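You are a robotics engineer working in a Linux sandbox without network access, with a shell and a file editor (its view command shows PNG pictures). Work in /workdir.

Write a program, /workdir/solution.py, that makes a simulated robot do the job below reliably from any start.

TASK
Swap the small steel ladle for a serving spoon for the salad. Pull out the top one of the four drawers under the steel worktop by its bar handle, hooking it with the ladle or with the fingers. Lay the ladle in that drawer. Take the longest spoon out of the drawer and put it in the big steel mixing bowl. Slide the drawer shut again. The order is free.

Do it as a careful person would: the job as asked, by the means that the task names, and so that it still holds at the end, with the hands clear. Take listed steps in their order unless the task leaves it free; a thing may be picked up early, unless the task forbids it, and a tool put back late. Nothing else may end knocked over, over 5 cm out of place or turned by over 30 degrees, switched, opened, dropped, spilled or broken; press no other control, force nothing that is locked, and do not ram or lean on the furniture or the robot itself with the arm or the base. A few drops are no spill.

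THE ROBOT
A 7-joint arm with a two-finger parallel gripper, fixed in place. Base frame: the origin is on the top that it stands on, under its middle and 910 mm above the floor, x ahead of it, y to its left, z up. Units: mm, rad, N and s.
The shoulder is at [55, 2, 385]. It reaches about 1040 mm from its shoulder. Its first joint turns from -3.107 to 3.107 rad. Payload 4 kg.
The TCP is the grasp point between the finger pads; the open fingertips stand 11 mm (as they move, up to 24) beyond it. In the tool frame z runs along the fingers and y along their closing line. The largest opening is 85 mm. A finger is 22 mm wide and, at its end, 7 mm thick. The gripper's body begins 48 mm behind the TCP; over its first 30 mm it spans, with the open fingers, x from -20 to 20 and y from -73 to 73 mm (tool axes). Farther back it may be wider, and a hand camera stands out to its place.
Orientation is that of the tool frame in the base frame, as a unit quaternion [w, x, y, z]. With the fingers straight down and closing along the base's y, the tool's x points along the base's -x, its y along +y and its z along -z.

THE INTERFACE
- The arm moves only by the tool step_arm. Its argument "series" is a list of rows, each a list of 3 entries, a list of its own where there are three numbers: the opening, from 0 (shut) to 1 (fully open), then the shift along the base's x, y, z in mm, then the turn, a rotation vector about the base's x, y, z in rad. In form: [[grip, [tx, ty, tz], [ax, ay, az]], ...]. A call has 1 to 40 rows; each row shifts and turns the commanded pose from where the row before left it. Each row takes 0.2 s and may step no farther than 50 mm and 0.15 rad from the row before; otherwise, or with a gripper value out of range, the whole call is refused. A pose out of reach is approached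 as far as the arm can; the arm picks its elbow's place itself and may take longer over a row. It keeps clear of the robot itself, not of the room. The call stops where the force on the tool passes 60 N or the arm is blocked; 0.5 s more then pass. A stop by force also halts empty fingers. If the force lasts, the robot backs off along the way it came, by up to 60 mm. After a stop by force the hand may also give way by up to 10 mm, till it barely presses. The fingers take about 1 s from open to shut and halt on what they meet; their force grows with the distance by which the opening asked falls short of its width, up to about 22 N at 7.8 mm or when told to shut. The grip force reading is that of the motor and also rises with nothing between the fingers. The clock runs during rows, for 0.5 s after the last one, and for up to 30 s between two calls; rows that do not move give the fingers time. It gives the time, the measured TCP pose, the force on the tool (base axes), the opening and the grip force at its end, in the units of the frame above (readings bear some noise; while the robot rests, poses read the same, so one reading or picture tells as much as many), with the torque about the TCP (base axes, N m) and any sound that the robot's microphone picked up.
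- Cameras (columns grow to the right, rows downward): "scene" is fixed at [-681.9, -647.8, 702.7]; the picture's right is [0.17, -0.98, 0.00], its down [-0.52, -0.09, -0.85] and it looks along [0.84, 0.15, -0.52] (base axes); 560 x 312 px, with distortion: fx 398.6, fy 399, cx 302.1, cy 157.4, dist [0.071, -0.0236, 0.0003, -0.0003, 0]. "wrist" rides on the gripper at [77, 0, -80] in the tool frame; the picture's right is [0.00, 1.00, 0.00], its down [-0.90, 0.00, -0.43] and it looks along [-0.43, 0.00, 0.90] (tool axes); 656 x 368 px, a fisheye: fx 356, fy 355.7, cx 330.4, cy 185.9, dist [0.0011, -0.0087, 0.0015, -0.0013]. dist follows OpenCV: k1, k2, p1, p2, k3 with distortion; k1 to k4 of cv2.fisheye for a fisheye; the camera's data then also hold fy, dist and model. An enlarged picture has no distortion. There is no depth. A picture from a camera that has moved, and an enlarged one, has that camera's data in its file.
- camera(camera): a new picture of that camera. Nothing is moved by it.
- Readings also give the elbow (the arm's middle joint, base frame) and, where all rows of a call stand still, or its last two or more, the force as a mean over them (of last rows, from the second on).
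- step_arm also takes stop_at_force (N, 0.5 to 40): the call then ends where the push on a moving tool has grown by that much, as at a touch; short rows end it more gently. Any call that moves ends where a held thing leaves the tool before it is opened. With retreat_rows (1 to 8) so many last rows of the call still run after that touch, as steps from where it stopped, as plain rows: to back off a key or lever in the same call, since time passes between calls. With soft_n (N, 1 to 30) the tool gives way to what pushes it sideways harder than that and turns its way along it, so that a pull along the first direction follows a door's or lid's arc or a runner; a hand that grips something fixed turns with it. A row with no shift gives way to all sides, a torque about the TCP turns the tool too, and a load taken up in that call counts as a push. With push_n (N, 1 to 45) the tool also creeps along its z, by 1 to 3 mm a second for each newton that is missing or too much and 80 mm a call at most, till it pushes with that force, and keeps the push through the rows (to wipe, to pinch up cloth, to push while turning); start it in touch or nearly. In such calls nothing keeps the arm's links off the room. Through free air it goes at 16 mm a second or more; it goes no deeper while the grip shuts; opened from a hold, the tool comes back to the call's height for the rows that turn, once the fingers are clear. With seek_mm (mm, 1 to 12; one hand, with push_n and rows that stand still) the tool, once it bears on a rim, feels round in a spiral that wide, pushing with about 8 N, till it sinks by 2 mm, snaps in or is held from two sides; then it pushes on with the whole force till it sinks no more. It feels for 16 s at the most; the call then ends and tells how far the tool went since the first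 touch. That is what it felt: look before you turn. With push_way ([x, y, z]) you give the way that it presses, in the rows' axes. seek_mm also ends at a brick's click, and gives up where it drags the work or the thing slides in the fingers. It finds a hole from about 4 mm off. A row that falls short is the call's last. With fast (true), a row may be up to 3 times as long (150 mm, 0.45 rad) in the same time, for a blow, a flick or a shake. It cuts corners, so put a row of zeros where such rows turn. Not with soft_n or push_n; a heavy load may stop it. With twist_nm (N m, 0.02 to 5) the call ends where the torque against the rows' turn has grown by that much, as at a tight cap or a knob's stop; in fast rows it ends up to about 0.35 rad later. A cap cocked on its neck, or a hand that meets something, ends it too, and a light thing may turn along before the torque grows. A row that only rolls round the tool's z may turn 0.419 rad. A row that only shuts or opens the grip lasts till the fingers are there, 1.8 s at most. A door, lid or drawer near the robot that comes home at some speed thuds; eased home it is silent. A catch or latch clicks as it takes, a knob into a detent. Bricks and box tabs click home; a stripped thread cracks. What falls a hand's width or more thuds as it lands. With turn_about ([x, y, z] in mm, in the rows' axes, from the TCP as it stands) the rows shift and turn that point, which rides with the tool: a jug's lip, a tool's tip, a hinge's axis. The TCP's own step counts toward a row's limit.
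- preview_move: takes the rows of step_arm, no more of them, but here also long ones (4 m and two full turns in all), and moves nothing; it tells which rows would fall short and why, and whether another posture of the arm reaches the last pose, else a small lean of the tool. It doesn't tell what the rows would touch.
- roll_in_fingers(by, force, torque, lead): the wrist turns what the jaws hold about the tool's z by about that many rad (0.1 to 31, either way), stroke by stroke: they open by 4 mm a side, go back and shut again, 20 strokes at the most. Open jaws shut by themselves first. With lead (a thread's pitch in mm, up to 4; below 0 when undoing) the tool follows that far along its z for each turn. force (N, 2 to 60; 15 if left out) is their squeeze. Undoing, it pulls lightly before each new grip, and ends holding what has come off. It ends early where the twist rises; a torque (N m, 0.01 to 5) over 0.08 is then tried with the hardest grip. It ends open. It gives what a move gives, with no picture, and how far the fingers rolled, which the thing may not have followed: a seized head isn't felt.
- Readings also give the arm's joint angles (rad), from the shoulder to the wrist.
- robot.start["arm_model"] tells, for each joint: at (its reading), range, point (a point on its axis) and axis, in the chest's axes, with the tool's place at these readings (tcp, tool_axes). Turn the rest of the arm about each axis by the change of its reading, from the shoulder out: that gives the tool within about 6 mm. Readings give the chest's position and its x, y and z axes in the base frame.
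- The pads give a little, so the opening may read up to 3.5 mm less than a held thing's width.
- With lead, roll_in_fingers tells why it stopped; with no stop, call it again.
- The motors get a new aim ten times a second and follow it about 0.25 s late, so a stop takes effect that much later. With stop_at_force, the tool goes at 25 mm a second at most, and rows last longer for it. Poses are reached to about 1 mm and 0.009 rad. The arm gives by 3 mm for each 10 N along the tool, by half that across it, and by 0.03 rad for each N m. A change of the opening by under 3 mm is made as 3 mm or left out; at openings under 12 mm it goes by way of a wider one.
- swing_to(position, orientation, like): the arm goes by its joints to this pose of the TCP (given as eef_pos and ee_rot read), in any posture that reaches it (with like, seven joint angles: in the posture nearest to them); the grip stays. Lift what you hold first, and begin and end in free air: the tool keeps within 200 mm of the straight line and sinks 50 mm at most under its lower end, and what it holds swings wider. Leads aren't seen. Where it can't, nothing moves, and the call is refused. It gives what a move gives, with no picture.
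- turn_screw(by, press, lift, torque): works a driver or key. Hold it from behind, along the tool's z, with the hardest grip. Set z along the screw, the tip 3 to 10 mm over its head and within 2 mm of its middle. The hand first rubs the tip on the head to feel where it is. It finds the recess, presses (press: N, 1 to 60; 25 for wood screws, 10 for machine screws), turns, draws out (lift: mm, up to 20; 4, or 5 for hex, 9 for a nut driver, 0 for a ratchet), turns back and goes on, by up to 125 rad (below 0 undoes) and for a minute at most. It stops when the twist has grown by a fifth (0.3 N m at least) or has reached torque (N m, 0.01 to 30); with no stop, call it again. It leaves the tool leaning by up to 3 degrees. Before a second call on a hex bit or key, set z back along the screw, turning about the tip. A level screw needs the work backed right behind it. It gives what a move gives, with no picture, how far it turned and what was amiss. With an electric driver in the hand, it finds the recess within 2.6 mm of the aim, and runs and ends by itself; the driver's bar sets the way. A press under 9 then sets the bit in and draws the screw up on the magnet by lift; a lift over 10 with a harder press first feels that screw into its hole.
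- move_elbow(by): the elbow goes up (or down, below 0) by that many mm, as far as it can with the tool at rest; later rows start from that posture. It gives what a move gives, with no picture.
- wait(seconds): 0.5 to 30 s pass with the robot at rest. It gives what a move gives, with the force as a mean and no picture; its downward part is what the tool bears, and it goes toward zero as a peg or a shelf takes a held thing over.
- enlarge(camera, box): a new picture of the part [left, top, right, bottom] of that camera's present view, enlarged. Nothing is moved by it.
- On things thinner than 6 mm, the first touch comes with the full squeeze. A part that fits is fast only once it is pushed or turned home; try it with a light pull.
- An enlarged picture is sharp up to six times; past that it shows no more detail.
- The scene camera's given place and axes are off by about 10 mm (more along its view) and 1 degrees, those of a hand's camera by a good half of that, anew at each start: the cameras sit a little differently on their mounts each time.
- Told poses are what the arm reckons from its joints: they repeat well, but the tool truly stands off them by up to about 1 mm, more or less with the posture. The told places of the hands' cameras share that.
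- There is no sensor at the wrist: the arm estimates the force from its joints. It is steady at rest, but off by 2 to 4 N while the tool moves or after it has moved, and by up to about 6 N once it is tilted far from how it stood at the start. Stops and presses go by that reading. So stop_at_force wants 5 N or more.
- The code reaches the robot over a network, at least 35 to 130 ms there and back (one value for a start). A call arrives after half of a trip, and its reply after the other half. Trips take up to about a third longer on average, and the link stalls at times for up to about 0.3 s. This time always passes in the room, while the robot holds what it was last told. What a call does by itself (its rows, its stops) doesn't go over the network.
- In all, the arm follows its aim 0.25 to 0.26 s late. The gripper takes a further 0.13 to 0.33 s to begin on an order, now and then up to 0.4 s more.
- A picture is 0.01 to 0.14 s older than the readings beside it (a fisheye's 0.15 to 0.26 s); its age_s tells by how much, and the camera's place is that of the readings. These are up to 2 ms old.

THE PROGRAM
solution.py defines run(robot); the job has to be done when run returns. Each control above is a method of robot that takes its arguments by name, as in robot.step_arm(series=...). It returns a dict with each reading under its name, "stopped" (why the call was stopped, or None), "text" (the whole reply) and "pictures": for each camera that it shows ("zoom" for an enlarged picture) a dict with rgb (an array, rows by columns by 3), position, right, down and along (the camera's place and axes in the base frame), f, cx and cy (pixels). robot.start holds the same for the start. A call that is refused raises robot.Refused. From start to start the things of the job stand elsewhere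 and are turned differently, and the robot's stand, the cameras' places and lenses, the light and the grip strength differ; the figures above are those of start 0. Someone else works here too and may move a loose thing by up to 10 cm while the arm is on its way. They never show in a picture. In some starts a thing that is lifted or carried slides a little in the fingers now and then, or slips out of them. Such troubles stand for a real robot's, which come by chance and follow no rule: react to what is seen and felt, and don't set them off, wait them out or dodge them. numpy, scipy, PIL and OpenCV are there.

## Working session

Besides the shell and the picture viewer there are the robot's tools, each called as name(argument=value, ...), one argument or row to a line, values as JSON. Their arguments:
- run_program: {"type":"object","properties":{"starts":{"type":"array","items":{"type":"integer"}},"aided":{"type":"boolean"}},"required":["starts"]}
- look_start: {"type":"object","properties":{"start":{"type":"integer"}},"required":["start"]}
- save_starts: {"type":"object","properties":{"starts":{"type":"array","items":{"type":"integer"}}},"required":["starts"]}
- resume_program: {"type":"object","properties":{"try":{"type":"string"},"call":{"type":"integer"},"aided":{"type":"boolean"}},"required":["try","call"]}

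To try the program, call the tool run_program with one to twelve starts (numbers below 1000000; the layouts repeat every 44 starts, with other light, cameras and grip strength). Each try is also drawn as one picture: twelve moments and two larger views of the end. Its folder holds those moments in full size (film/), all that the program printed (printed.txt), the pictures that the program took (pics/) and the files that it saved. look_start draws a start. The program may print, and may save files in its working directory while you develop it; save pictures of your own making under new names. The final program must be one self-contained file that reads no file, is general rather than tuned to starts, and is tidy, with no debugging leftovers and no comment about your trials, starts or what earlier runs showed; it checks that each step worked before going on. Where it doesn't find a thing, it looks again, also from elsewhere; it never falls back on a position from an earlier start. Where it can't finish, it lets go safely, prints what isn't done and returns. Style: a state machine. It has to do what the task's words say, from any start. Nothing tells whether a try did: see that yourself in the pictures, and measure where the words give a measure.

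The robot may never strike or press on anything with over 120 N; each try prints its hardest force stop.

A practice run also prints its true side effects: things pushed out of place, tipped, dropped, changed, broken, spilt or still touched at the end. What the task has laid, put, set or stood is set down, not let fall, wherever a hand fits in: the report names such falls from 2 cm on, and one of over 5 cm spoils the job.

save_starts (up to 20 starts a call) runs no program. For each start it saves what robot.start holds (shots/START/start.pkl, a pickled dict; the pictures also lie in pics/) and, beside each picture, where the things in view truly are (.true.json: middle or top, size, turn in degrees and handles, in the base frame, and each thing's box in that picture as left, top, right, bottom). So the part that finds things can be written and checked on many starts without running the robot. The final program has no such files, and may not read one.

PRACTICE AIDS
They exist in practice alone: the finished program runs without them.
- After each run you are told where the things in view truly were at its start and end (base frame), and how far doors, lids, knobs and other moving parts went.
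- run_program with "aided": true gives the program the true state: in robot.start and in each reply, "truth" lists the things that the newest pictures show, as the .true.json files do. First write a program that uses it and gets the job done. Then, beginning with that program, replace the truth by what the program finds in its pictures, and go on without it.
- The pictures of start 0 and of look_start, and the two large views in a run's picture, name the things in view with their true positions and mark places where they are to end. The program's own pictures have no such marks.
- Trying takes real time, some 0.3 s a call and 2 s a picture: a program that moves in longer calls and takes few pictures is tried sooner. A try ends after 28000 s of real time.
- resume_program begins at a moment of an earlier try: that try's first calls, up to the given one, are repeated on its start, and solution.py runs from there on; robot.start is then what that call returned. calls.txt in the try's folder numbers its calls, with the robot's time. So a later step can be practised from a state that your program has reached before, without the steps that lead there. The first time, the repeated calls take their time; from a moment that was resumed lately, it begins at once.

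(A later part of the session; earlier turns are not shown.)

```bash
cd /workdir; cat dev/p_plan.py
```

```text
# ---------------------------------------------------------------- the things and the room

class Shape:
    """A utensil as it lies on its back: u runs towards its head, v across it and z up from the top.

    The handle has rows of u, half width and z. The head is its rim, shrunk by some scale at each depth.
    grips are the u at which to take it, and rolls the ways in which it may lie, the likely ones first.
    """

    def __init__(self, name, handle, end, rim, inward, rings, grips, rolls):
        self.name, self.handle, self.rim, self.grips, self.rolls = name, np.array(handle, float), rim, grips, rolls
        middle = (rim.min(axis=0) + rim.max(axis=0)) / 2
        self.head = np.vstack([middle + scale * (rim - middle) + depth * np.array(inward) for depth, scale in rings])
        sides = self.sides(np.linspace(*self.handle[[0, -1], 0], 14))
        self.points = np.vstack([*sides, end, self.head[::max(len(rim) // 12, 1)]])
        self.tips = np.array([self.spine(self.handle[0, 0]), middle])

    def half_width(self, u):
        return np.interp(u, *self.handle[:, :2].T)

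    def spine(self, u):
        return np.stack([u, 0 * u, np.interp(u, *self.handle[:, ::2].T)], axis=-1)

    def sides(self, u):
        return [self.spine(u) + np.outer(self.half_width(u), [0, side, 0]) for side in (1, -1)]


def circle(centre, normal, radius):
    angles = np.linspace(0, 2 * np.pi, 49)
    return centre + radius * np.column_stack([np.cos(angles), np.sin(angles)]) @ axes_from(normal, [1, 0, 0])[:, :2].T


def mirrored(half):
    """The closed curve made of this half and its mirror image."""
    half = np.array(half, float)
    return np.vstack([half, half[::-1] * [1, -1, 1], half[:1]])


LADLE = Shape("ladle", [(-86, 9.6, 28.6), (-50, 7.1, 21), (0, 5.1, 8.5), (35, 4.4, 4), (58, 4.9, 4)],
              end=mirrored([(-100, 9, 13), (-91, 8, 0)]), rim=circle([73.4, 0, 29.5], [-0.964, 0, 0.264], 28.6),
              inward=(0.964, 0, -0.264), rings=((0, 1), (16, 0.91), (23, 0.74), (29.8, 0.27)),
              grips=(-15, -35, -55), rolls=((0,), (0.7, -0.7), (1.4, -1.4, 2.2, -2.2, 3.14)))
SPOON = Shape("spoon", [(-131, 6, 2), (-121, 8.1, 2.3), (-99, 7.5, 2.6), (-49, 6.1, 8), (0, 3.8, 15.5), (30, 3.2, 18.5),
                        (53, 4.8, 17)], end=mirrored([(-132, 4, 0), (-112, 8, 0)]),
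              rim=mirrored([(61, 5.8, 12.6), (67, 16.5, 13), (77, 26.2, 13.5), (89, 29.1, 14.2), (103, 28.4, 15),
                            (117, 23.2, 16), (127, 17.6, 16.5), (135.5, 8, 17)]),
              inward=(0, 0, -1), rings=((0, 1), (7, 0.72), (12.5, 0.36), (14.5, 0.05)),
              grips=(12, 28, -8, -28, -48, -68), rolls=((0,), (3.14,)))


class Utensil:
    """A shape at a place."""

    def __init__(self, shape, origin, axes):
        self.shape, self.origin, self.axes = shape, np.asarray(origin, float), axes

    @classmethod
    def lying(cls, shape, place, bearing, roll=0.0):
        """At rest on a level top, the middle of its handle over this place and its head towards this bearing."""
        rolled = turn([1, 0, 0], roll)
        points = shape.points @ rolled.T
        a, b = (part[part[:, 2].argmin()] for part in (points[points[:, 0] < 0], points[points[:, 0] > 0]))
        axes = turn(UP, bearing) @ turn([0, 1, 0], np.arctan2(b[2] - a[2], b[0] - a[0])) @ rolled
        return cls(shape, place - axes @ shape.spine(0.0) * [1, 1, 0] - (shape.points @ axes[2]).min() * UP, axes)

    def at(self, local):
        return self.origin + np.asarray(local) @ self.axes.T

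    def ends(self):
        """The end of the handle and the middle of the head."""
        return self.at(self.shape.tips)

    def rest(self):
        """The place, bearing and roll of a lying utensil."""
        place = np.append(self.at(self.shape.spine(0.0))[:2], self.at(self.shape.points)[:, 2].min())
        return place, np.arctan2(self.axes[1, 0], self.axes[0, 0]), np.arctan2(*self.axes[2, 1:])

    def ground(self):
        """The height of the top that a lying utensil is on: the drawer's floor or the worktop."""
        return FLOOR if self.origin[2] < FLOOR / 2 else 0.0

    def in_tool(self, p, R):
        return Utensil(self.shape, R.T @ (self.origin - p), R.T @ self.axes)

    def carried(self, p, R):
        """Where a utensil given in tool axes is while the tool is at this pose."""
        return Utensil(self.shape, p + R @ self.origin, R @ self.axes)

    def tool_pose(self, goal):
        """The tool pose that brings a utensil given in tool axes to goal."""
        R = goal.axes @ self.axes.T
        return goal.origin - R @ self.origin, R


BOWL_RADIUS, BOWL_HEIGHT = 129.0, 125.0
BOWL_PROFILE = np.array([(0, 4), (55, 4), (80, 20), (100, 45), (114, 80), (123, 122), (130, 124)], float)
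FLOOR, WALL_TOP, HALF_WIDTH, FRONT_WALL = -150.0, -73.0, 254.0, 74.0        # the inside of the shut top drawer
BAR_HEIGHT, DRAWER_PITCH = -113.0, 144.0
EDGE = 18.0                 # the worktop's edge, behind the shut drawer's bar
SHUT, UNLATCHED, FULL_PULL = 6.0, 120.0, 472.0      # how far the drawer is out
COLUMN_RADIUS = 65.0        # the arm's own foot
HANDLE_OPENING = 32.0
PICK_OPENING = 36.0
CLOSING_STEPS = (PICK_OPENING, 27.0, 20.0)
HOVER = 130.0


class Room:
    """What is known of the furniture and the things, and how clear of it all the hand is."""

    def __init__(self, arm):
        self.arm = arm
        self.frame = None           # its origin lies over the middle of the shut drawer's handle
        self.pulled = 0.0
        self.bowl = None
        self.ladle = None
        self.spoon_in_bowl = None

    def boxes(self):
        """Worktop, cabinet, the drawer's front, inner front and sides, and where other things stand on the top."""
        out = self.pulled
        return [((-2000, EDGE, -40), (2000, 900, 0)),
                ((-2000, 40, -900), (-HALF_WIDTH, 900, -40)),
                ((HALF_WIDTH, 40, -900), (2000, 900, -40)),
                ((-290, 40, -900), (290, 900, -160)),
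                ((-290, 40 - out, -190), (290, 59 - out, -43)),
                ((-270, 40 - out, -190), (270, FRONT_WALL - out, WALL_TOP)),
                ((-270, 40 - out, -190), (-HALF_WIDTH, 40, WALL_TOP)),
                ((HALF_WIDTH, 40 - out, -190), (270, 40, WALL_TOP)),
                ((-2000, -20, 0), (2000, 900, 135)) if self.bowl is None else ((-2000, 400, 0), (2000, 900, 320))]

    def gaps(self, points, resting):
        """The distance of each point from the room; resting points may touch what things lie on."""
        local = self.frame.local(points)
        gaps = [box_distance(local, low, high) for low, high in self.boxes()]
        gaps[0] = np.where(resting & (local[:, 1] > EDGE) & (local[:, 2] > -10), np.inf, gaps[0])
        gaps.append(np.where(resting | (local[:, 1] < 40 - self.pulled), np.inf, local[:, 2] - FLOOR))
        gaps.append(segment_distance(points, self.arm.shoulder * [1, 1, 0], self.arm.shoulder) - COLUMN_RADIUS)
        if self.bowl is not None:
            section = np.column_stack([np.hypot(*(points - self.bowl)[:, :2].T), points[:, 2]])
            gaps += [segment_distance(section, a, b) for a, b in zip(BOWL_PROFILE, BOWL_PROFILE[1:])]
        if self.spoon_in_bowl is not None:
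            gaps.append(segment_distance(points, *self.spoon_in_bowl.ends()) - 15)
        return np.min(gaps, axis=0)

    def clearance(self, p, R, opening, held=None):
        """The gap between the room and the hand with what it holds."""
        centres, radii = self.arm.balls(p, R, opening)
        gap = (self.gaps(centres, radii < 5.5) - radii).min()
        if held is not None:
            gap = min(gap, self.gaps(held.carried(p, R).at(held.shape.points), np.array(True)).min())
        return float(gap)

    def headroom(self, p, R, opening, held=None):
        """The height of the hand and what it holds over the worktop, where other things may stand."""
        centres, radii = hand_balls(p, R, opening)
        points = centres - radii[:, None] * UP
        if held is not None:
            points = np.vstack([points, held.carried(p, R).at(held.shape.points)])
        local = self.frame.local(points)
        return local[local[:, 1] > EDGE, 2].min(initial=np.inf)


# ---------------------------------------------------------------- planning

class HandleMoves:
    """Tool poses at the drawer's bar. slope turns the tool about the bar, lean tips it along the bar."""

    def __init__(self, arm, room):
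        self.arm, self.room = arm, room
        self.side = np.sign(np.dot(room.frame.origin - arm.shoulder, room.frame.x))

    def way(self, lean, slope):
        frame = self.room.frame
        return frame.x * self.side * np.sin(lean) + (frame.y * np.sin(slope) - UP * np.cos(slope)) * np.cos(lean)

    def bar(self, offset, pulled):
        return self.room.frame.at(-offset * self.side, -pulled, BAR_HEIGHT)

    def pinch(self, lean, slope, pulled):
        """The bar between the pads, the upper finger behind it."""
        z = self.way(lean, slope)
        return self.bar(25, pulled) - 8 * z, axes_from(z, self.room.frame.x * self.side)

    def hook(self, pulled, gap=0.0):
        """The shut fingers between the bar and the drawer's front."""
        R = axes_from(self.way(0.45, np.interp(pulled, (140, 240), (0.3, 0.05))), -self.room.frame.y)
        return self.bar(52, pulled) - (17 + gap) * R[:, 0] - 11 * R[:, 2], R

    def push(self, lean, pulled, gap=0.0):
        """The shut fingers against the bar's outer side."""
        R = axes_from(self.way(lean, np.interp(pulled, (120, 320), (0.45, 0.0))), -self.room.frame.y)
        return self.bar(78, pulled) + (17 + gap) * R[:, 0] - 8 * R[:, 2], R

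    def pinch_angles(self, pulled):
        """The most upright pinch that clears the worktop and stays in reach up to pulled."""
        for lean, slope in itertools.product(np.radians(np.arange(25, 56, 5)), np.radians(np.arange(40, 76, 2.5))):
            p, R = self.pinch(lean, slope, self.room.pulled)
            if (self.room.clearance(p, R, HANDLE_OPENING) > 6
                    and self.arm.reaches((p - 100 * R[:, 2], R), (p, R), self.pinch(lean, slope, pulled))):
                return lean, slope
        raise Trouble("the drawer's handle is out of reach")

    def push_lean(self, pulled):
        """The most upright push that is in reach from a drawer this far out till it is shut, or None."""
        return next((lean for lean in (0.35, 0.52, 0.7) if self.arm.reaches(
            *(self.push(lean, out, gap=9) for out in np.linspace(pulled, -20, 8)), spare=4)), None)

    def longest_pull(self):
        """How far the drawer can be drawn out and still be pushed back."""
        return next(pulled for pulled in np.arange(FULL_PULL, -1, -4)
                    if pulled == 0 or self.arm.reaches(self.hook(pulled), spare=4) and self.push_lean(pulled + 3))


def grasps(arm, room, thing):
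    """Grasps across a handle with the fingertips just over the top that it lies on; the upright and roomy ones first."""
    shape, (place, bearing, _), options, tight = thing.shape, thing.rest(), [], []
    way = heading(bearing)
    for pitch, roll, camera_side in itertools.product(np.arange(-44, 45, 4), np.arange(-44, 45, 4), (1, -1)):
        R = axes_from(turn(way, np.radians(roll)) @ turn(np.cross(UP, way), np.radians(pitch)) @ -UP, way * camera_side)
        cost = abs(pitch) + 2.2 * abs(roll) + (shape is SPOON and camera_side == 1) * 40 - 4 * np.dot(R[:, 0], level(place))
        options += [(cost + 0.4 * abs(u - shape.grips[0]), float(u), R) for u in shape.grips]
    for _, u, R in sorted(options, key=lambda option: option[0]):
        p = thing.at(shape.spine(u)) - 12 * R[:, 2]
        if not arm.reaches((p, R)):
            continue
        lowest = min(lowest_point(p, R, opening) for opening in (CLOSING_STEPS[-1], 8))
        p = p + R[:, 2] * (place[2] + 1.5 - lowest) / R[2, 2]
        deepest = max(np.dot(thing.at(side[0]) - p, R[:, 2]) for side in shape.sides(np.array([u])))
        if (deepest < tip_reach(8) - 4.5 and room.clearance(p, R, PICK_OPENING) > 4
                and arm.reaches((p - HOVER * R[:, 2], R), (p, R), (p + 50 * UP, R))):
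            gap = min(room.clearance(p - back * R[:, 2], R, PICK_OPENING) for back in (0, 40, 80, HOVER))
            if gap > 8:
                yield p, R
            elif gap > 4:
                tight.append((p, R))
    yield from tight


def plan_lift(arm, room, held, p, R, height):
    """Tool poses that raise a held thing from where it lay, drawing it from under the worktop or the bowl first."""
    def clear(poses, gap):
        return all(room.clearance(*pose, 12, held) > gap for pose in between(poses, 15))

    frame, start, loose = room.frame, min(room.clearance(p, R, 12, held), 8) - 1, (p + 35 * UP, R)
    if not clear([(p, R), loose], start):
        return None
    for out, aside, tip in sorted(itertools.product(np.arange(-20, 221, 20), (0, -30, 30, -70, 70), (0, 0.25, -0.25)),
                                  key=lambda option: abs(option[0]) + 2 * abs(option[1]) + 200 * abs(option[2])):
        free = (p + (35 + 100 * abs(tip)) * UP - out * frame.y + aside * frame.x, turn(frame.x, tip) @ R)
        if room.clearance(*free, 12, held) > 10:
            top = (arm.raised(*free, height), free[1])
            if (top[0] is not None and arm.reaches((p, R), free, top, spare=4)
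                    and clear([top, free], 10) and clear([free, loose], start)):
                return [loose, free, top]
    return None


@functools.lru_cache(maxsize=None)
def leaning_spoon(lean, roll, skew=0.0):
    """The spoon in a bowl at the origin: its handle just over the rim at +x, its head just over the inner wall."""
    axes = turn(UP, np.pi + skew) @ turn([0, 1, 0], lean) @ turn([1, 0, 0], roll)
    origins = [BOWL_RADIUS - 4, 0, BOWL_HEIGHT + 4] - SPOON.spine(np.arange(-125.0, 20)) @ axes.T
    x, y, z = np.moveaxis(origins[:, None] + SPOON.head @ axes.T, -1, 0)
    return Utensil(SPOON, origins[np.argmax(np.all(z > np.interp(np.hypot(x, y), *BOWL_PROFILE.T) + 2, axis=1))], axes)


def plan_lean(arm, room, held):
    """The tool pose that leans the spoon in the bowl with its handle out of the way, or None."""
    options, face_down = [], np.pi * (held.axes[2, 2] > 0)
    for lean, roll, bearing in itertools.product((0.67, 0.78), (0, 0.17, -0.17, 0.35, -0.35), np.arange(0, 6.28, 0.175)):
        goal = leaning_spoon(lean, roll + face_down).carried(room.bowl, turn(UP, bearing))
        p, R = held.tool_pose(goal)
        joints, end = arm.posture(p, R, spare=4), goal.ends()[0]
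        depth = room.frame.local(end)[1]
        if joints is None or depth > 370 or np.hypot(*(end - arm.shoulder)[:2]) < 140:
            continue
        near_ladle = 0 if room.ladle is None else max(260 - np.hypot(*(end - room.ladle.origin)[:2]), 0)
        cost = (12 * lean + 4 * abs(roll) + 0.5 * abs(joints[4]) + 2 * max(abs(joints[6]) - 2, 0) + max(0.8 - joints[3], 0)
                + 3 * max(0.6 - joints[5], 0) + (max(EDGE + 100 - depth, 0) + near_ladle) / 60)
        options.append((cost, p, R))
    for _, p, R in sorted(options, key=lambda option: option[0]):
        if (arm.reaches((p + 160 * UP, R), (p, R), (p - 110 * R[:, 2], R), spare=4)
                and all(room.clearance(p - back * R[:, 2], R, 30) > 10 for back in (0, 50, 110))):
            return p, R
    return None


def plan_lay(arm, room, held, roll, floor_map):
    """The tool pose that lays a held thing on a roomy part of the drawer's floor, with little turning."""
    frame, options = room.frame, []
    fingers = (grid((-11, 12, 22), (-25, 26, 50), (15, 16)) - held.origin) @ held.axes
    places = grid((-230, 231, 10), (FRONT_WALL + 16 - room.pulled, EDGE - 20, 10), (FLOOR, FLOOR + 1))
    places = frame.origin + places @ frame.axes.T
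    for bearing in np.arctan2(frame.x[1], frame.x[0]) + np.radians(np.arange(0, 360, 15)):
        turning = np.arccos(np.clip(np.dot(heading(bearing), level(arm.R @ held.axes[:, 0])), -1, 1))
        footprint = Utensil.lying(held.shape, np.zeros(3), bearing, roll).at(np.vstack([held.shape.points, fingers]))
        gaps = floor_map.gap(frame.local(places[:, None] + footprint)[..., :2]).min(axis=1)
        options += [(3 * turning - min(gap, 40) - gap / 10, bearing, place) for gap, place in zip(gaps, places) if gap > 4]
    for _, bearing, place in sorted(options, key=lambda option: option[0])[:3000]:
        p, R = held.tool_pose(Utensil.lying(held.shape, place, bearing, roll))
        over = (p + (130 - p[2]) * UP, R)
        if (arm.reaches(over, (p, R), (p - 120 * R[:, 2], R))
                and all(room.clearance(*pose, PICK_OPENING, held) > 10 for pose in between([(p, R), over], 25))
                and all(room.clearance(p - back * R[:, 2], R, FULL_OPENING) > 10 for back in (110, 120))
                and room.clearance(p - 60 * R[:, 2], R, PICK_OPENING) > 10 and plan_route(arm, room, *over, held)):
            return p, R
    raise Trouble("there is no free place in the drawer")


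def plan_view(arm, room, target, distance, way=-UP):
    """A tool pose from which the hand camera looks at target as nearly this way as it can."""
    out, options = level(target - arm.shoulder), []
    for lean, spin in itertools.product((0, 0.2, -0.2, 0.4, -0.4, 0.65, 0.9, 1.2), np.radians(np.arange(0, 360, 20))):
        along = unit(unit(way) + lean * out)
        p, R = camera_pose(target - distance * along, along, turn(along, spin) @ axes_from(along, UP + out)[:, 0])
        joints = arm.posture(p, R)
        if joints is not None:
            options.append((8 * abs(lean) + 0.6 * abs(joints[4]) + 0.25 * abs(joints[6] - arm.joints[6])
                            + 2 * max(0.7 - joints[5], 0), p, R))
    for _, p, R in sorted(options, key=lambda option: option[0]):
        if room.clearance(p, R, FULL_OPENING) > 30 and room.headroom(p, R, FULL_OPENING) > 90:
            return p, R
    return None


def plan_close_view(arm, room, p, R):
    """A pose over a grasp, moved to the camera's side where there is room, so that the whole utensil is in view."""
    hover = p - HOVER * R[:, 2]
    return next((point for point in (hover + ahead * R[:, 0] for ahead in (55, 25))
                 if arm.reaches((point, R)) and room.clearance(point, R, FULL_OPENING) > 10), hover), R


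def plan_route(arm, room, p, R, held=None):
    """Poses to travel through to a pose: straight where that is clear, else up, over and down; or None."""
    def margins(poses):
        return np.min([(room.clearance(*pose, arm.opening, held), room.headroom(*pose, arm.opening, held))
                       for pose in poses], axis=0)

    if not arm.reaches((p, R), spare=2):
        return None
    ends, routes = [(arm.p, arm.R), (p, R)], []
    for height in (-np.inf, 60, 130, 200, 270, 340, 410):
        start, goal = (arm.raised(*end, height) for end in ends)
        if start is None or goal is None:
            continue
        joints = arm.posture(start, arm.R, spare=4) if start[2] > arm.p[2] else arm.joints
        across = [(start, arm.R)] + arm.sweep(start, joints, goal, R, 0.15)
        routes.append((margins(between(ends[:1] + across + ends[1:], 25)), [(start, arm.R), (goal, R), (p, R)]))
        if np.all(routes[-1][0] > np.minimum(margins(ends) - 3, (25, 90))):
            return routes[-1][1]
    return next((route for margin, route in routes if np.all(margin > np.minimum(margins(ends) - 3, (10, 60)))), None)
```

```bash
cd /workdir; cat dev/p_see.py
```

```text
NOTES = []
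NOTE = NOTES.append
# ---------------------------------------------------------------- pictures

class Outline:
    """Points along curves, each with the curve's direction there and the number of the part that it belongs to."""

    def __init__(self, *parts, spacing=4.0):
        rows = []
        for number, curves in enumerate(parts):
            for curve in map(np.array, curves):
                run = np.append(0, np.cumsum(np.linalg.norm(np.diff(curve, axis=0), axis=1)))
                marks = np.linspace(0, run[-1], int(run[-1] / spacing) + 2)
                knots = np.column_stack([np.interp(marks, run, column) for column in curve.T])
                steps = np.diff(knots, axis=0)
                rows.append(np.column_stack([knots[1:] - steps / 2, steps / np.linalg.norm(steps, axis=1)[:, None],
                                             np.full(len(steps), number)]))
        rows = np.vstack(rows).astype(np.float32)
        self.points, self.tangents = rows[:, :3], rows[:, 3:6]
        self.members = np.float32(rows[:, 6:] == np.arange(len(parts)))


def edge_tensor(image):
    """The gradient at twice its angle, so that both sides of a line add up; its length is the edge's energy."""
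    gx, gy = (cv2.Scharr(image, cv2.CV_32F, *order) / 32 for order in ((1, 0), (0, 1)))
    tensor = cv2.GaussianBlur(np.dstack([(gx * gx - gy * gy).mean(2), (2 * gx * gy).mean(2)]), (0, 0), 0.6)
    return tensor, np.linalg.norm(tensor, axis=2)


class Picture:
    """A picture of the hand camera, turned into a field that tells where sharp edges are and how they run."""

    def __init__(self, data, mount, opening):
        self.data = data
        self.told_axes = np.column_stack([data[name] for name in ("right", "down", "along")])
        self.R = self.told_axes @ CAMERA_AXES.T
        self.p = data["position"] - self.R @ CAMERA_PLACE
        self.set_mount(mount)
        light = cv2.GaussianBlur(np.log(data["rgb"].astype(np.float32) + 12), (0, 0), 0.7)
        self.texture = np.clip((light - cv2.GaussianBlur(light, (0, 0), 3)).mean(2), -0.1, 0.1)
        tensor, energy = edge_tensor(light)
        _, detail = edge_tensor(light - 0.85 * cv2.GaussianBlur(light, (0, 0), 1.9))
        self.sharpness = detail / (detail + max(6 * np.median(detail), 1e-4))
        field = tensor * (self.sharpness / (cv2.dilate(energy, np.ones((3, 3))) + 1e-9))[..., None]
        self.fields = {0: np.dstack([field, np.ones_like(energy)])}
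        if opening is not None:
            self.hide_fingers(opening)

    def set_mount(self, mount):
        """Corrects the camera's told place by a shift and by a turn about the TCP, both in its own axes."""
        spin = Rotation.from_rotvec(self.told_axes @ mount[3:]).as_matrix()
        self.eye = np.float32(self.p + spin @ (self.data["position"] + self.told_axes @ mount[:3] - self.p))
        self.axes = np.float32(spin @ self.told_axes)

    def project(self, points):
        data = self.data
        x, y, z = np.moveaxis((np.asarray(points, np.float32) - self.eye) @ self.axes, -1, 0)
        if data.get("model") == "fisheye":
            off_axis = np.hypot(x, y) + 1e-6
            angle = np.arctan2(off_axis, z)
            scale = angle * np.polyval(np.float32([*data["dist"][::-1], 1]), angle * angle) / off_axis
        else:
            scale = 1 / np.maximum(z, 1e-3)
        return data["cx"] + data["f"] * x * scale, data["cy"] + data.get("fy", data["f"]) * y * scale

    def ground(self, height):
        """Where the ray of each pixel of an enlarged picture comes down to this height."""
        v, u = np.indices(self.sharpness.shape, np.float32)
        rays = np.dstack([u - self.data["cx"], v - self.data["cy"], np.full_like(u, self.data["f"])]) @ self.axes.T
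        return self.eye + rays * ((height - self.eye[2]) / np.minimum(rays[..., 2:], -1e-3))

    def only(self, mask):
        """A copy of the picture with all but these pixels out of view."""
        part = copy.copy(self)
        part.fields = {0: self.fields[0] * mask[..., None]}
        return part

    def hide_fingers(self, opening):
        covered, half, tip = np.zeros(self.sharpness.shape, np.uint8), opening / 2, tip_reach(opening)
        for side, box in itertools.product((1, -1), (((-13, 13), (half - 1.5, half + 13), (tip - 40, tip + 1)),
                                                     ((-20, 20), (half - 8, half + 32), (tip - 64, tip - 34)))):
            corners = self.project(self.p + np.array(list(itertools.product(*box))) * [1, side, 1] @ self.R.T)
            cv2.fillConvexPoly(covered, cv2.convexHull(np.int32(np.clip(np.column_stack(corners), -1e4, 1e4))), 1)
        self.fields = self.only(covered == 0).fields

    def sample(self, image, u, v):
        u, v, shape = np.float32(u).reshape(-1, u.shape[-1]), np.float32(v).reshape(-1, u.shape[-1]), u.shape
        chunks = [cv2.remap(image, u[i:i + 30000], v[i:i + 30000], cv2.INTER_LINEAR) for i in range(0, len(u), 30000)]
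        return np.concatenate(chunks).reshape(shape + image.shape[2:])

    def edges_near(self, points):
        """Whether sharp edges show close to each of these points."""
        strength = cv2.GaussianBlur(np.hypot(*np.moveaxis(self.fields[0], -1, 0)[:2]), (0, 0), 5)
        return self.sample(cv2.dilate(strength, np.ones((9, 9))), *self.project(points[None] + 10 * UP))[0] > 0.12

    def agreement(self, points, tangents, blur=0):
        """How well, from -1 to 1, an edge runs along each point's tangent, and whether the point is in view."""
        if blur not in self.fields:
            gain = np.float32([1 + blur / 2, 1 + blur / 2, 1])
            self.fields[blur] = np.clip(cv2.GaussianBlur(self.fields[0], (0, 0), blur) * gain, -1, 1)
        u, v = self.project(points)
        du, dv = np.subtract(self.project(points + tangents), (u, v))
        a, b, seen = np.moveaxis(self.sample(self.fields[blur], u, v), -1, 0)
        return (a * (dv * dv - du * du) - b * 2 * du * dv) / (du * du + dv * dv + 1e-9), seen


def climb(score, start, steps):
    """The nearest peak of score, and its height."""
    start, steps = np.array(start, float), np.array(steps, float)
    simplex = np.vstack([np.zeros(len(start)), np.eye(len(start))])
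    best = optimize.minimize(lambda x: -score(start + x * steps), simplex[0], method="Nelder-Mead",
                             options=dict(initial_simplex=simplex, xatol=0.05, fatol=1e-3, maxfev=300))
    return start + best.x * steps, -best.fun


def highest(found):
    return max(found, key=lambda peak: peak[1])


def peaks(scores, places, apart, count):
    """The indices of the best scores whose places lie apart from each other."""
    found, left = [], np.array(scores, float)
    while len(found) < count and np.isfinite(left.max(initial=-np.inf)):
        found.append(int(np.argmax(left)))
        left[np.linalg.norm(places - places[found[-1]], axis=1) < apart] = -np.inf
    return found


def match(pictures, model, origins, axes, slack=0.0, least_seen=0.6):
    """For each origin, how well each part of a model placed there shows, give or take slack mm.

    A model gives its outline for the way to the eye. A part counts as poorer where less than the share
    least_seen of it is in view.
    """
    origins, total, seen = np.reshape(origins, (-1, 1, 3)), 0, 0
    for picture in pictures:
        to_eye = picture.eye - origins.mean(axis=(0, 1))
        outline = model(*np.round(unit(to_eye) @ axes, 1))
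        blur = np.round(2 * slack * picture.data["f"] / np.linalg.norm(to_eye)) / 2
        found = picture.agreement(np.float32(origins + outline.points @ axes.T), np.float32(outline.tangents @ axes.T), blur)
        shares = np.array(found) @ (outline.members / outline.members.sum(axis=0))
        total, seen = total + shares[0], seen + shares[1]
    return total / np.maximum(seen, least_seen)


# ---------------------------------------------------------------- how the things look

@functools.lru_cache(maxsize=None)
def finger_model(*_):
    return Outline([np.array(edge) * [1, side, 1] for side in (1, -1) for edge in (
        [(11, 48.8, -25), (11, 48.8, 5)], [(11, 43.75, -25), (11, 43.75, 5)], [(-11.2, 42.5, -22), (-11.2, 42.5, 5)],
        [(8.8, 43.5, 10.3), (8.8, 48, 10.3)], [(6, 42.5, 11.1), (-6, 42.5, 11.1)], [(11, 44, -26.5), (11, 48, -26.5)])],
        spacing=2)


@functools.lru_cache(maxsize=None)
def edge_model(*_):
    """The bright line on the worktop's rounded edge."""
    return Outline([[(-900, EDGE + 2.4, 0), (900, EDGE + 2.4, 0)]], spacing=12)


@functools.lru_cache(maxsize=None)
def bar_model(*toward):
    """The streaks along a bar handle and its posts, and the places beside and beyond it where none should be."""
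    x, y = np.eye(3)[:2]
    across_bar, across_post = unit(np.cross(x, toward)), unit(np.cross(y, toward))

    def along_bar(offsets, start, end):
        return [[offset * across_bar + side * u * x for u in (start, end)] for offset in offsets for side in (1, -1)]

    return Outline(along_bar((-6, -3, 0, 3, 6), 0, 98),
                   [[side * 80 * x + offset * across_post + v * y for v in (9, 38)]
                    for offset in (-4, 0, 4) for side in (1, -1)],
                   along_bar((-10, 10), 0, 98), along_bar((-4, 0, 4), 106, 140), spacing=8)


@functools.lru_cache(maxsize=None)
def bowl_model(*_):
    return Outline(*([circle(z * UP, UP, radius)] for radius, z in ((129.5, 123.5), (122, 124), (57, 4))), spacing=10)


@functools.lru_cache(maxsize=None)
def utensil_model(shape, spacing, *toward):
    """The outer and inner half of the handle, the head's contour and rim, and where a longer thing would run on."""
    marks = np.linspace(*shape.handle[[0, -1], 0], 13)
    outer, inner = shape.sides(marks[:7]), shape.sides(marks[6:])
    flat = np.float32(shape.head @ axes_from(toward, [1, 0, 0.01])[:, :2])
    contour = shape.head[cv2.convexHull(flat, returnPoints=False)[:, 0]]
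    return Outline(outer + [[side[0] - [3, 0, 0] for side in outer]], inner, [np.vstack([contour, contour[:1]])],
                   [shape.rim], [[side[0] + u * unit(side[0] - side[-1]) for u in (18, 45)] for side in outer],
                   spacing=spacing)


def rate_bar(pictures, frame, places, slack):
    bar, posts, beside, beyond = match(pictures, bar_model, frame.origin + places @ frame.axes.T, frame.axes, slack).T
    return 0.6 * bar + 0.4 * posts - 0.25 * np.maximum(beside, 0) - 0.3 * np.maximum(beyond, 0)


def rate_utensil(picture, thing, slack, shifts=0.0):
    model = functools.partial(utensil_model, thing.shape, 3 + 4 * slack)
    parts = match([picture], model, thing.origin + shifts, thing.axes, slack)
    return (parts[:, :4].mean(axis=1) + parts[:, :3].min(axis=1)) / 2 - 0.3 * np.maximum(parts[:, 4], 0)


def unhidden(picture, room, height):
    """The part of a picture that shows the top at this height, with no furniture or bowl in the way."""
    def ground(z):
        return np.moveaxis(room.frame.local(picture.ground(z)), -1, 0)[:2]

    if height < FLOOR / 2:
        mask = (ground(0)[1] < EDGE - 3) & (ground(-38)[1] < EDGE - 3) & (ground(-43)[1] > 62 - room.pulled)
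        for x, y in (ground(FLOOR), ground(WALL_TOP)):
            mask &= (np.abs(x) < HALF_WIDTH - 4) & (y > FRONT_WALL + 4 - room.pulled)
    else:
        mask = ground(0)[1] > EDGE + 7
    if room.bowl is not None:
        for radius, z in BOWL_PROFILE[2:]:
            mask &= np.linalg.norm((picture.ground(z) - room.bowl)[..., :2], axis=2) > radius + 4
    return picture.only(mask)


# ---------------------------------------------------------------- finding things

LIKELY, SURE = 0.45, 0.55           # how well a utensil has to show


def find_mount(pictures):
    """How the hand camera sits off its told place, from where the open fingers show in its pictures."""
    def score(shifts, roll, slack=0.0):
        total = 0
        for picture in pictures:
            picture.set_mount([0, 0, 0, 0, 0, roll])
            total = total + match([picture], finger_model, picture.p - shifts @ picture.told_axes.T, picture.R, slack)[:, 0]
        return total / len(pictures)

    shifts = grid((-14, 15), (-14, 15), (-20, 21, 2))
    best, quality = highest(climb(lambda x: score(x[:3], x[3])[0], [*shifts[i], roll], [0.5, 0.5, 1, 0.005])
                            for i in peaks(score(shifts, 0.0, 0.45), shifts, 3, 2) for roll in (-0.01, 0, 0.01))
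    return np.array([*best[:3], 0, 0, best[3]])


def find_turn(ahead, spun, aside, mount):
    """The mount with the turn that makes pictures from one spot agree: one downwards, one spun round, one to the side."""
    points = (ahead.eye * [1, 1, 0] + grid((-360, 360, 4), (-360, 360, 4), (0, 1))).reshape(180, 180, 3)

    def likeness(other, angles):
        views = []
        for picture in (ahead, other):
            picture.set_mount([*mount[:3], *angles])
            views.append(picture.sample(picture.texture * picture.fields[0][..., 2], *picture.project(points)))
        a, b = (view * (views[0] * views[1] != 0) for view in views)
        return np.sum(a * b) / np.sqrt(np.sum(a * a) * np.sum(b * b) + 1e-9)

    tilts = grid((-0.033, 0.034, 0.003), (-0.033, 0.034, 0.003))
    tilt, _ = climb(lambda x: likeness(spun, [*x, 0]), max(tilts, key=lambda x: likeness(spun, [*x, 0])), [0.001] * 2)
    roll = max(np.arange(-0.035, 0.035, 0.0005), key=lambda x: likeness(aside, [*tilt, x]))
    NOTE([mount[5], likeness(spun, [*tilt, roll]), likeness(aside, [*tilt, roll])])
    return np.array([*mount[:3], *tilt, roll])


def rate_edge(pictures, frame, offsets, slack):
    origins = frame.origin + np.reshape(offsets, (-1, 1)) * frame.y
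    return np.array([match([picture], edge_model, origins, frame.axes, slack)[:, 0] for picture in pictures])


def find_edge(pictures):
    """A frame at the long straight edge of the top that the robot stands on, or None."""
    def score(angle, offsets, slack):
        shares = rate_edge(pictures, Frame([0, 0], heading(angle)), offsets, slack)
        return (shares.mean(axis=0) + shares.min(axis=0)) / 2

    lines = grid((0, 2 * np.pi, 0.012), (-350, -60, 3))
    scores = np.concatenate([score(angle, np.unique(lines[:, 1]), 2.0) for angle in np.unique(lines[:, 0])])
    (angle, offset), quality = highest(climb(lambda x: score(*x, 1.0)[0], lines[i], [0.005, 2])
                                       for i in peaks(scores, lines * [500, 1], 8, 6))
    NOTE(quality)
    return Frame(offset * heading(angle), heading(angle)) if quality > 0.1 else None


def fit_edge(pictures, frame):
    """The frame, shifted and turned to where the worktop's edge shows in pictures taken from over the top."""
    def moved(angle, offset):
        return Frame(frame.at(0, offset, 0), turn(UP, angle) @ frame.y)

    best = np.zeros(2)
    for slack in (3.0, 1.5, 0.7):
        best, _ = climb(lambda x: rate_edge(pictures, moved(*x), 0.0, slack).mean(), best, [0.002 * slack, slack])
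    return moved(*best)


def find_drawers(picture, frame):
    """How far along the counter the stack of four drawers is, from their bar handles; or None."""
    middle = frame.local(picture.eye)[0]
    places = grid((middle - 560, middle + 560, 2), (-10, 11, 2), (BAR_HEIGHT, BAR_HEIGHT + 1))
    scores = np.concatenate([np.mean([rate_bar([picture], frame, part - below * DRAWER_PITCH * UP, 1.0)
                                      for below in range(4)], axis=0) for part in np.array_split(places, 10)])
    NOTE([round(float(scores[i]),2) for i in peaks(scores,places,30,3)])
    return places[scores.argmax(), 0] if scores.max() > 0.23 else None


def find_pull(picture, frame):
    """How far the top drawer is out, from where its bar shows; or None."""
    places = grid((-490, 15, 1), (-8, 9, 2), (BAR_HEIGHT, BAR_HEIGHT + 1))[:, [1, 0, 2]]
    scores = np.concatenate([rate_bar([picture], frame, part, 0.7) for part in np.array_split(places, 20)])
    NOTE([round(float(scores[i]),2) for i in peaks(scores,places,30,2)])
    return -places[scores.argmax(), 1] if scores.max() > 0.38 else None


def find_bowl(pictures, room):
    """The middle of the mixing bowl's foot on the worktop, or None."""
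    def score(places, slack):
        return match(pictures, bowl_model, frame.origin + places @ frame.axes.T, np.eye(3), slack) @ [0.5, 0.3, 0.2]

    frame, places = room.frame, grid((-650, 651, 5), (50, 420, 5), (0, 1))
    fits = [climb(lambda x: score(np.append(x, 0), 1.0)[0], places[i, :2], [2, 2])
            for i in peaks(score(places, 3.0), places, 8, 5)]
    best, quality = highest(fits)
    NOTE([round(float(quality),2),round(float(max([0]+[q for b,q in fits if np.linalg.norm(b-best)>15])),2)])
    return frame.at(*best, 0) if quality > 0.35 else None


def bowl_shows(picture, room):
    """Whether the bowl's rim, of which little may be in view, runs where it is thought to be."""
    shifts = grid((-6, 7, 2), (-6, 7, 2), (0, 1))
    quality = match([picture], bowl_model, room.bowl + shifts, np.eye(3), 1.5, least_seen=0.12)[:, :2].mean(axis=1).max()
    NOTE(quality)
    return quality > 0.3


def fit_lying(picture, shape, place, bearing, roll):
    """The utensil lying about like this that shows best, and how well it does."""
    def posed(x):
        return Utensil.lying(shape, place + [x[0], x[1], 0], bearing + x[2], roll + 0.45 * np.tanh(x[3]))

    best = np.zeros(4)
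    for slack in (2.5, 1.0):
        best, quality = climb(lambda x: rate_utensil(picture, posed(x), slack)[0], best,
                              slack * np.array([1, 1, 0.01, 0.2]))
    return posed(best), quality


def scan_for(picture, shape, places, rolls):
    """The best fits in a picture of a utensil that lies over one of these places."""
    places, guesses = places[picture.edges_near(places)], []
    for roll, bearing in itertools.product(rolls if len(places) else (), np.radians(np.arange(0, 360, 6))):
        scores = rate_utensil(picture, Utensil.lying(shape, np.zeros(3), bearing, roll), 3.5, places[:, None])
        guesses += [(scores[i], places[i], bearing, roll) for i in peaks(scores, places, 30, 2)]
    ends = np.array([[*place, *(100 * heading(bearing))] for _, place, bearing, _ in guesses])
    return [fit_lying(picture, shape, *guesses[i][1:]) for i in peaks([guess[0] for guess in guesses], ends, 15, 6)]


def find_lying(shape, pictures, room, height, expected=None):
    """The likeliest utensil of this shape on the worktop or on the drawer's floor, and how well it shows."""
    pictures, frame, fits = [unhidden(picture, room, height) for picture in pictures], room.frame, [(None, 0.0)]
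    if expected is not None:
        (x, y, _), bearing, roll = expected.rest()
        fits += [fit_lying(picture, shape, np.array([x, y, height]), bearing, other) for picture in pictures
                 for other in itertools.chain(*shape.rolls) if np.cos(other - roll) > 0.5]
    reach = ((-250, 251, 7), (FRONT_WALL - room.pulled, 540 - room.pulled, 7)) if height < 0 else (
        (-650, 651, 7), (EDGE, 420, 7))
    places = frame.origin + grid(*reach, (height, height + 1)) @ frame.axes.T
    for rolls in shape.rolls:
        if highest(fits)[1] < SURE:
            fits += [fit for picture in pictures for fit in scan_for(picture, shape, places, rolls)]
    thing, quality = highest(fits)
    NOTE([len(fits),round(float(quality),2),round(float(max([q for t, q in fits if t is None or np.abs(t.origin - thing.origin).max() > 50])),2)])
    return thing, quality


def find_again(thing, picture, room):
    """A lying utensil, sought first where it is thought to be; or None."""
    seen, quality = find_lying(thing.shape, [picture], room, thing.ground(), thing)
    return seen if quality > LIKELY else None


def find_in_bowl(picture, room):
    """The spoon that leans in the bowl, or None."""
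    def moved(thing, x):
        return Utensil(SPOON, thing.origin + x[:3], thing.axes @ Rotation.from_rotvec(x[3:]).as_matrix())

    def fit(thing):
        best, quality = climb(lambda x: rate_utensil(picture, moved(thing, x), 1.5)[0], np.zeros(6),
                              [3, 3, 3, 0.15, 0.04, 0.03])
        return moved(thing, best), quality

    guesses = [leaning_spoon(lean, roll, skew).carried(room.bowl, turn(UP, bearing))
               for lean, roll, skew, bearing in itertools.product(
                   (0.5, 0.6, 0.67, 0.78), (0,), (-0.15, -0.07, 0, 0.07, 0.15), np.arange(0, 6.28, 0.06))]
    scores = [rate_utensil(picture, thing, 3.5)[0] for thing in guesses]
    thing, quality = highest(fit(guesses[i]) for i in peaks(scores, np.array([g.ends().ravel() for g in guesses]), 15, 4))
    NOTE(quality)
    return thing if quality > 0.3 else None


class FloorMap:
    """How far each place of the open drawer's floor is from anything that lies there, or from what is not seen."""
    CELL = 2.0

    def __init__(self, pictures, room):
        self.corner = np.array([-HALF_WIDTH, FRONT_WALL - room.pulled])
        xs, ys = np.arange(self.corner[0], HALF_WIDTH, self.CELL), np.arange(self.corner[1], EDGE, self.CELL)
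        cells = np.stack([*np.meshgrid(xs, ys, indexing="ij"), np.full((len(xs), len(ys)), FLOOR + 6)], axis=-1)
        seen, taken = np.zeros((2, len(xs), len(ys)), bool)
        for picture in (unhidden(picture, room, FLOOR) for picture in pictures):
            pixels = picture.project(room.frame.origin + cells @ room.frame.axes.T)
            field = picture.fields[0]
            seen |= picture.sample(field[..., 2], *pixels) > 0.9
            taken |= picture.sample(cv2.GaussianBlur(np.hypot(field[..., 0], field[..., 1]), (0, 0), 2), *pixels) > 0.2
        self.distances = ndimage.distance_transform_edt(np.pad(seen & ~taken, 1))[1:-1, 1:-1] * self.CELL

    def gap(self, places):
        cells = np.moveaxis((places - self.corner) / self.CELL, -1, 0)
        return ndimage.map_coordinates(self.distances, cells, order=0)
```

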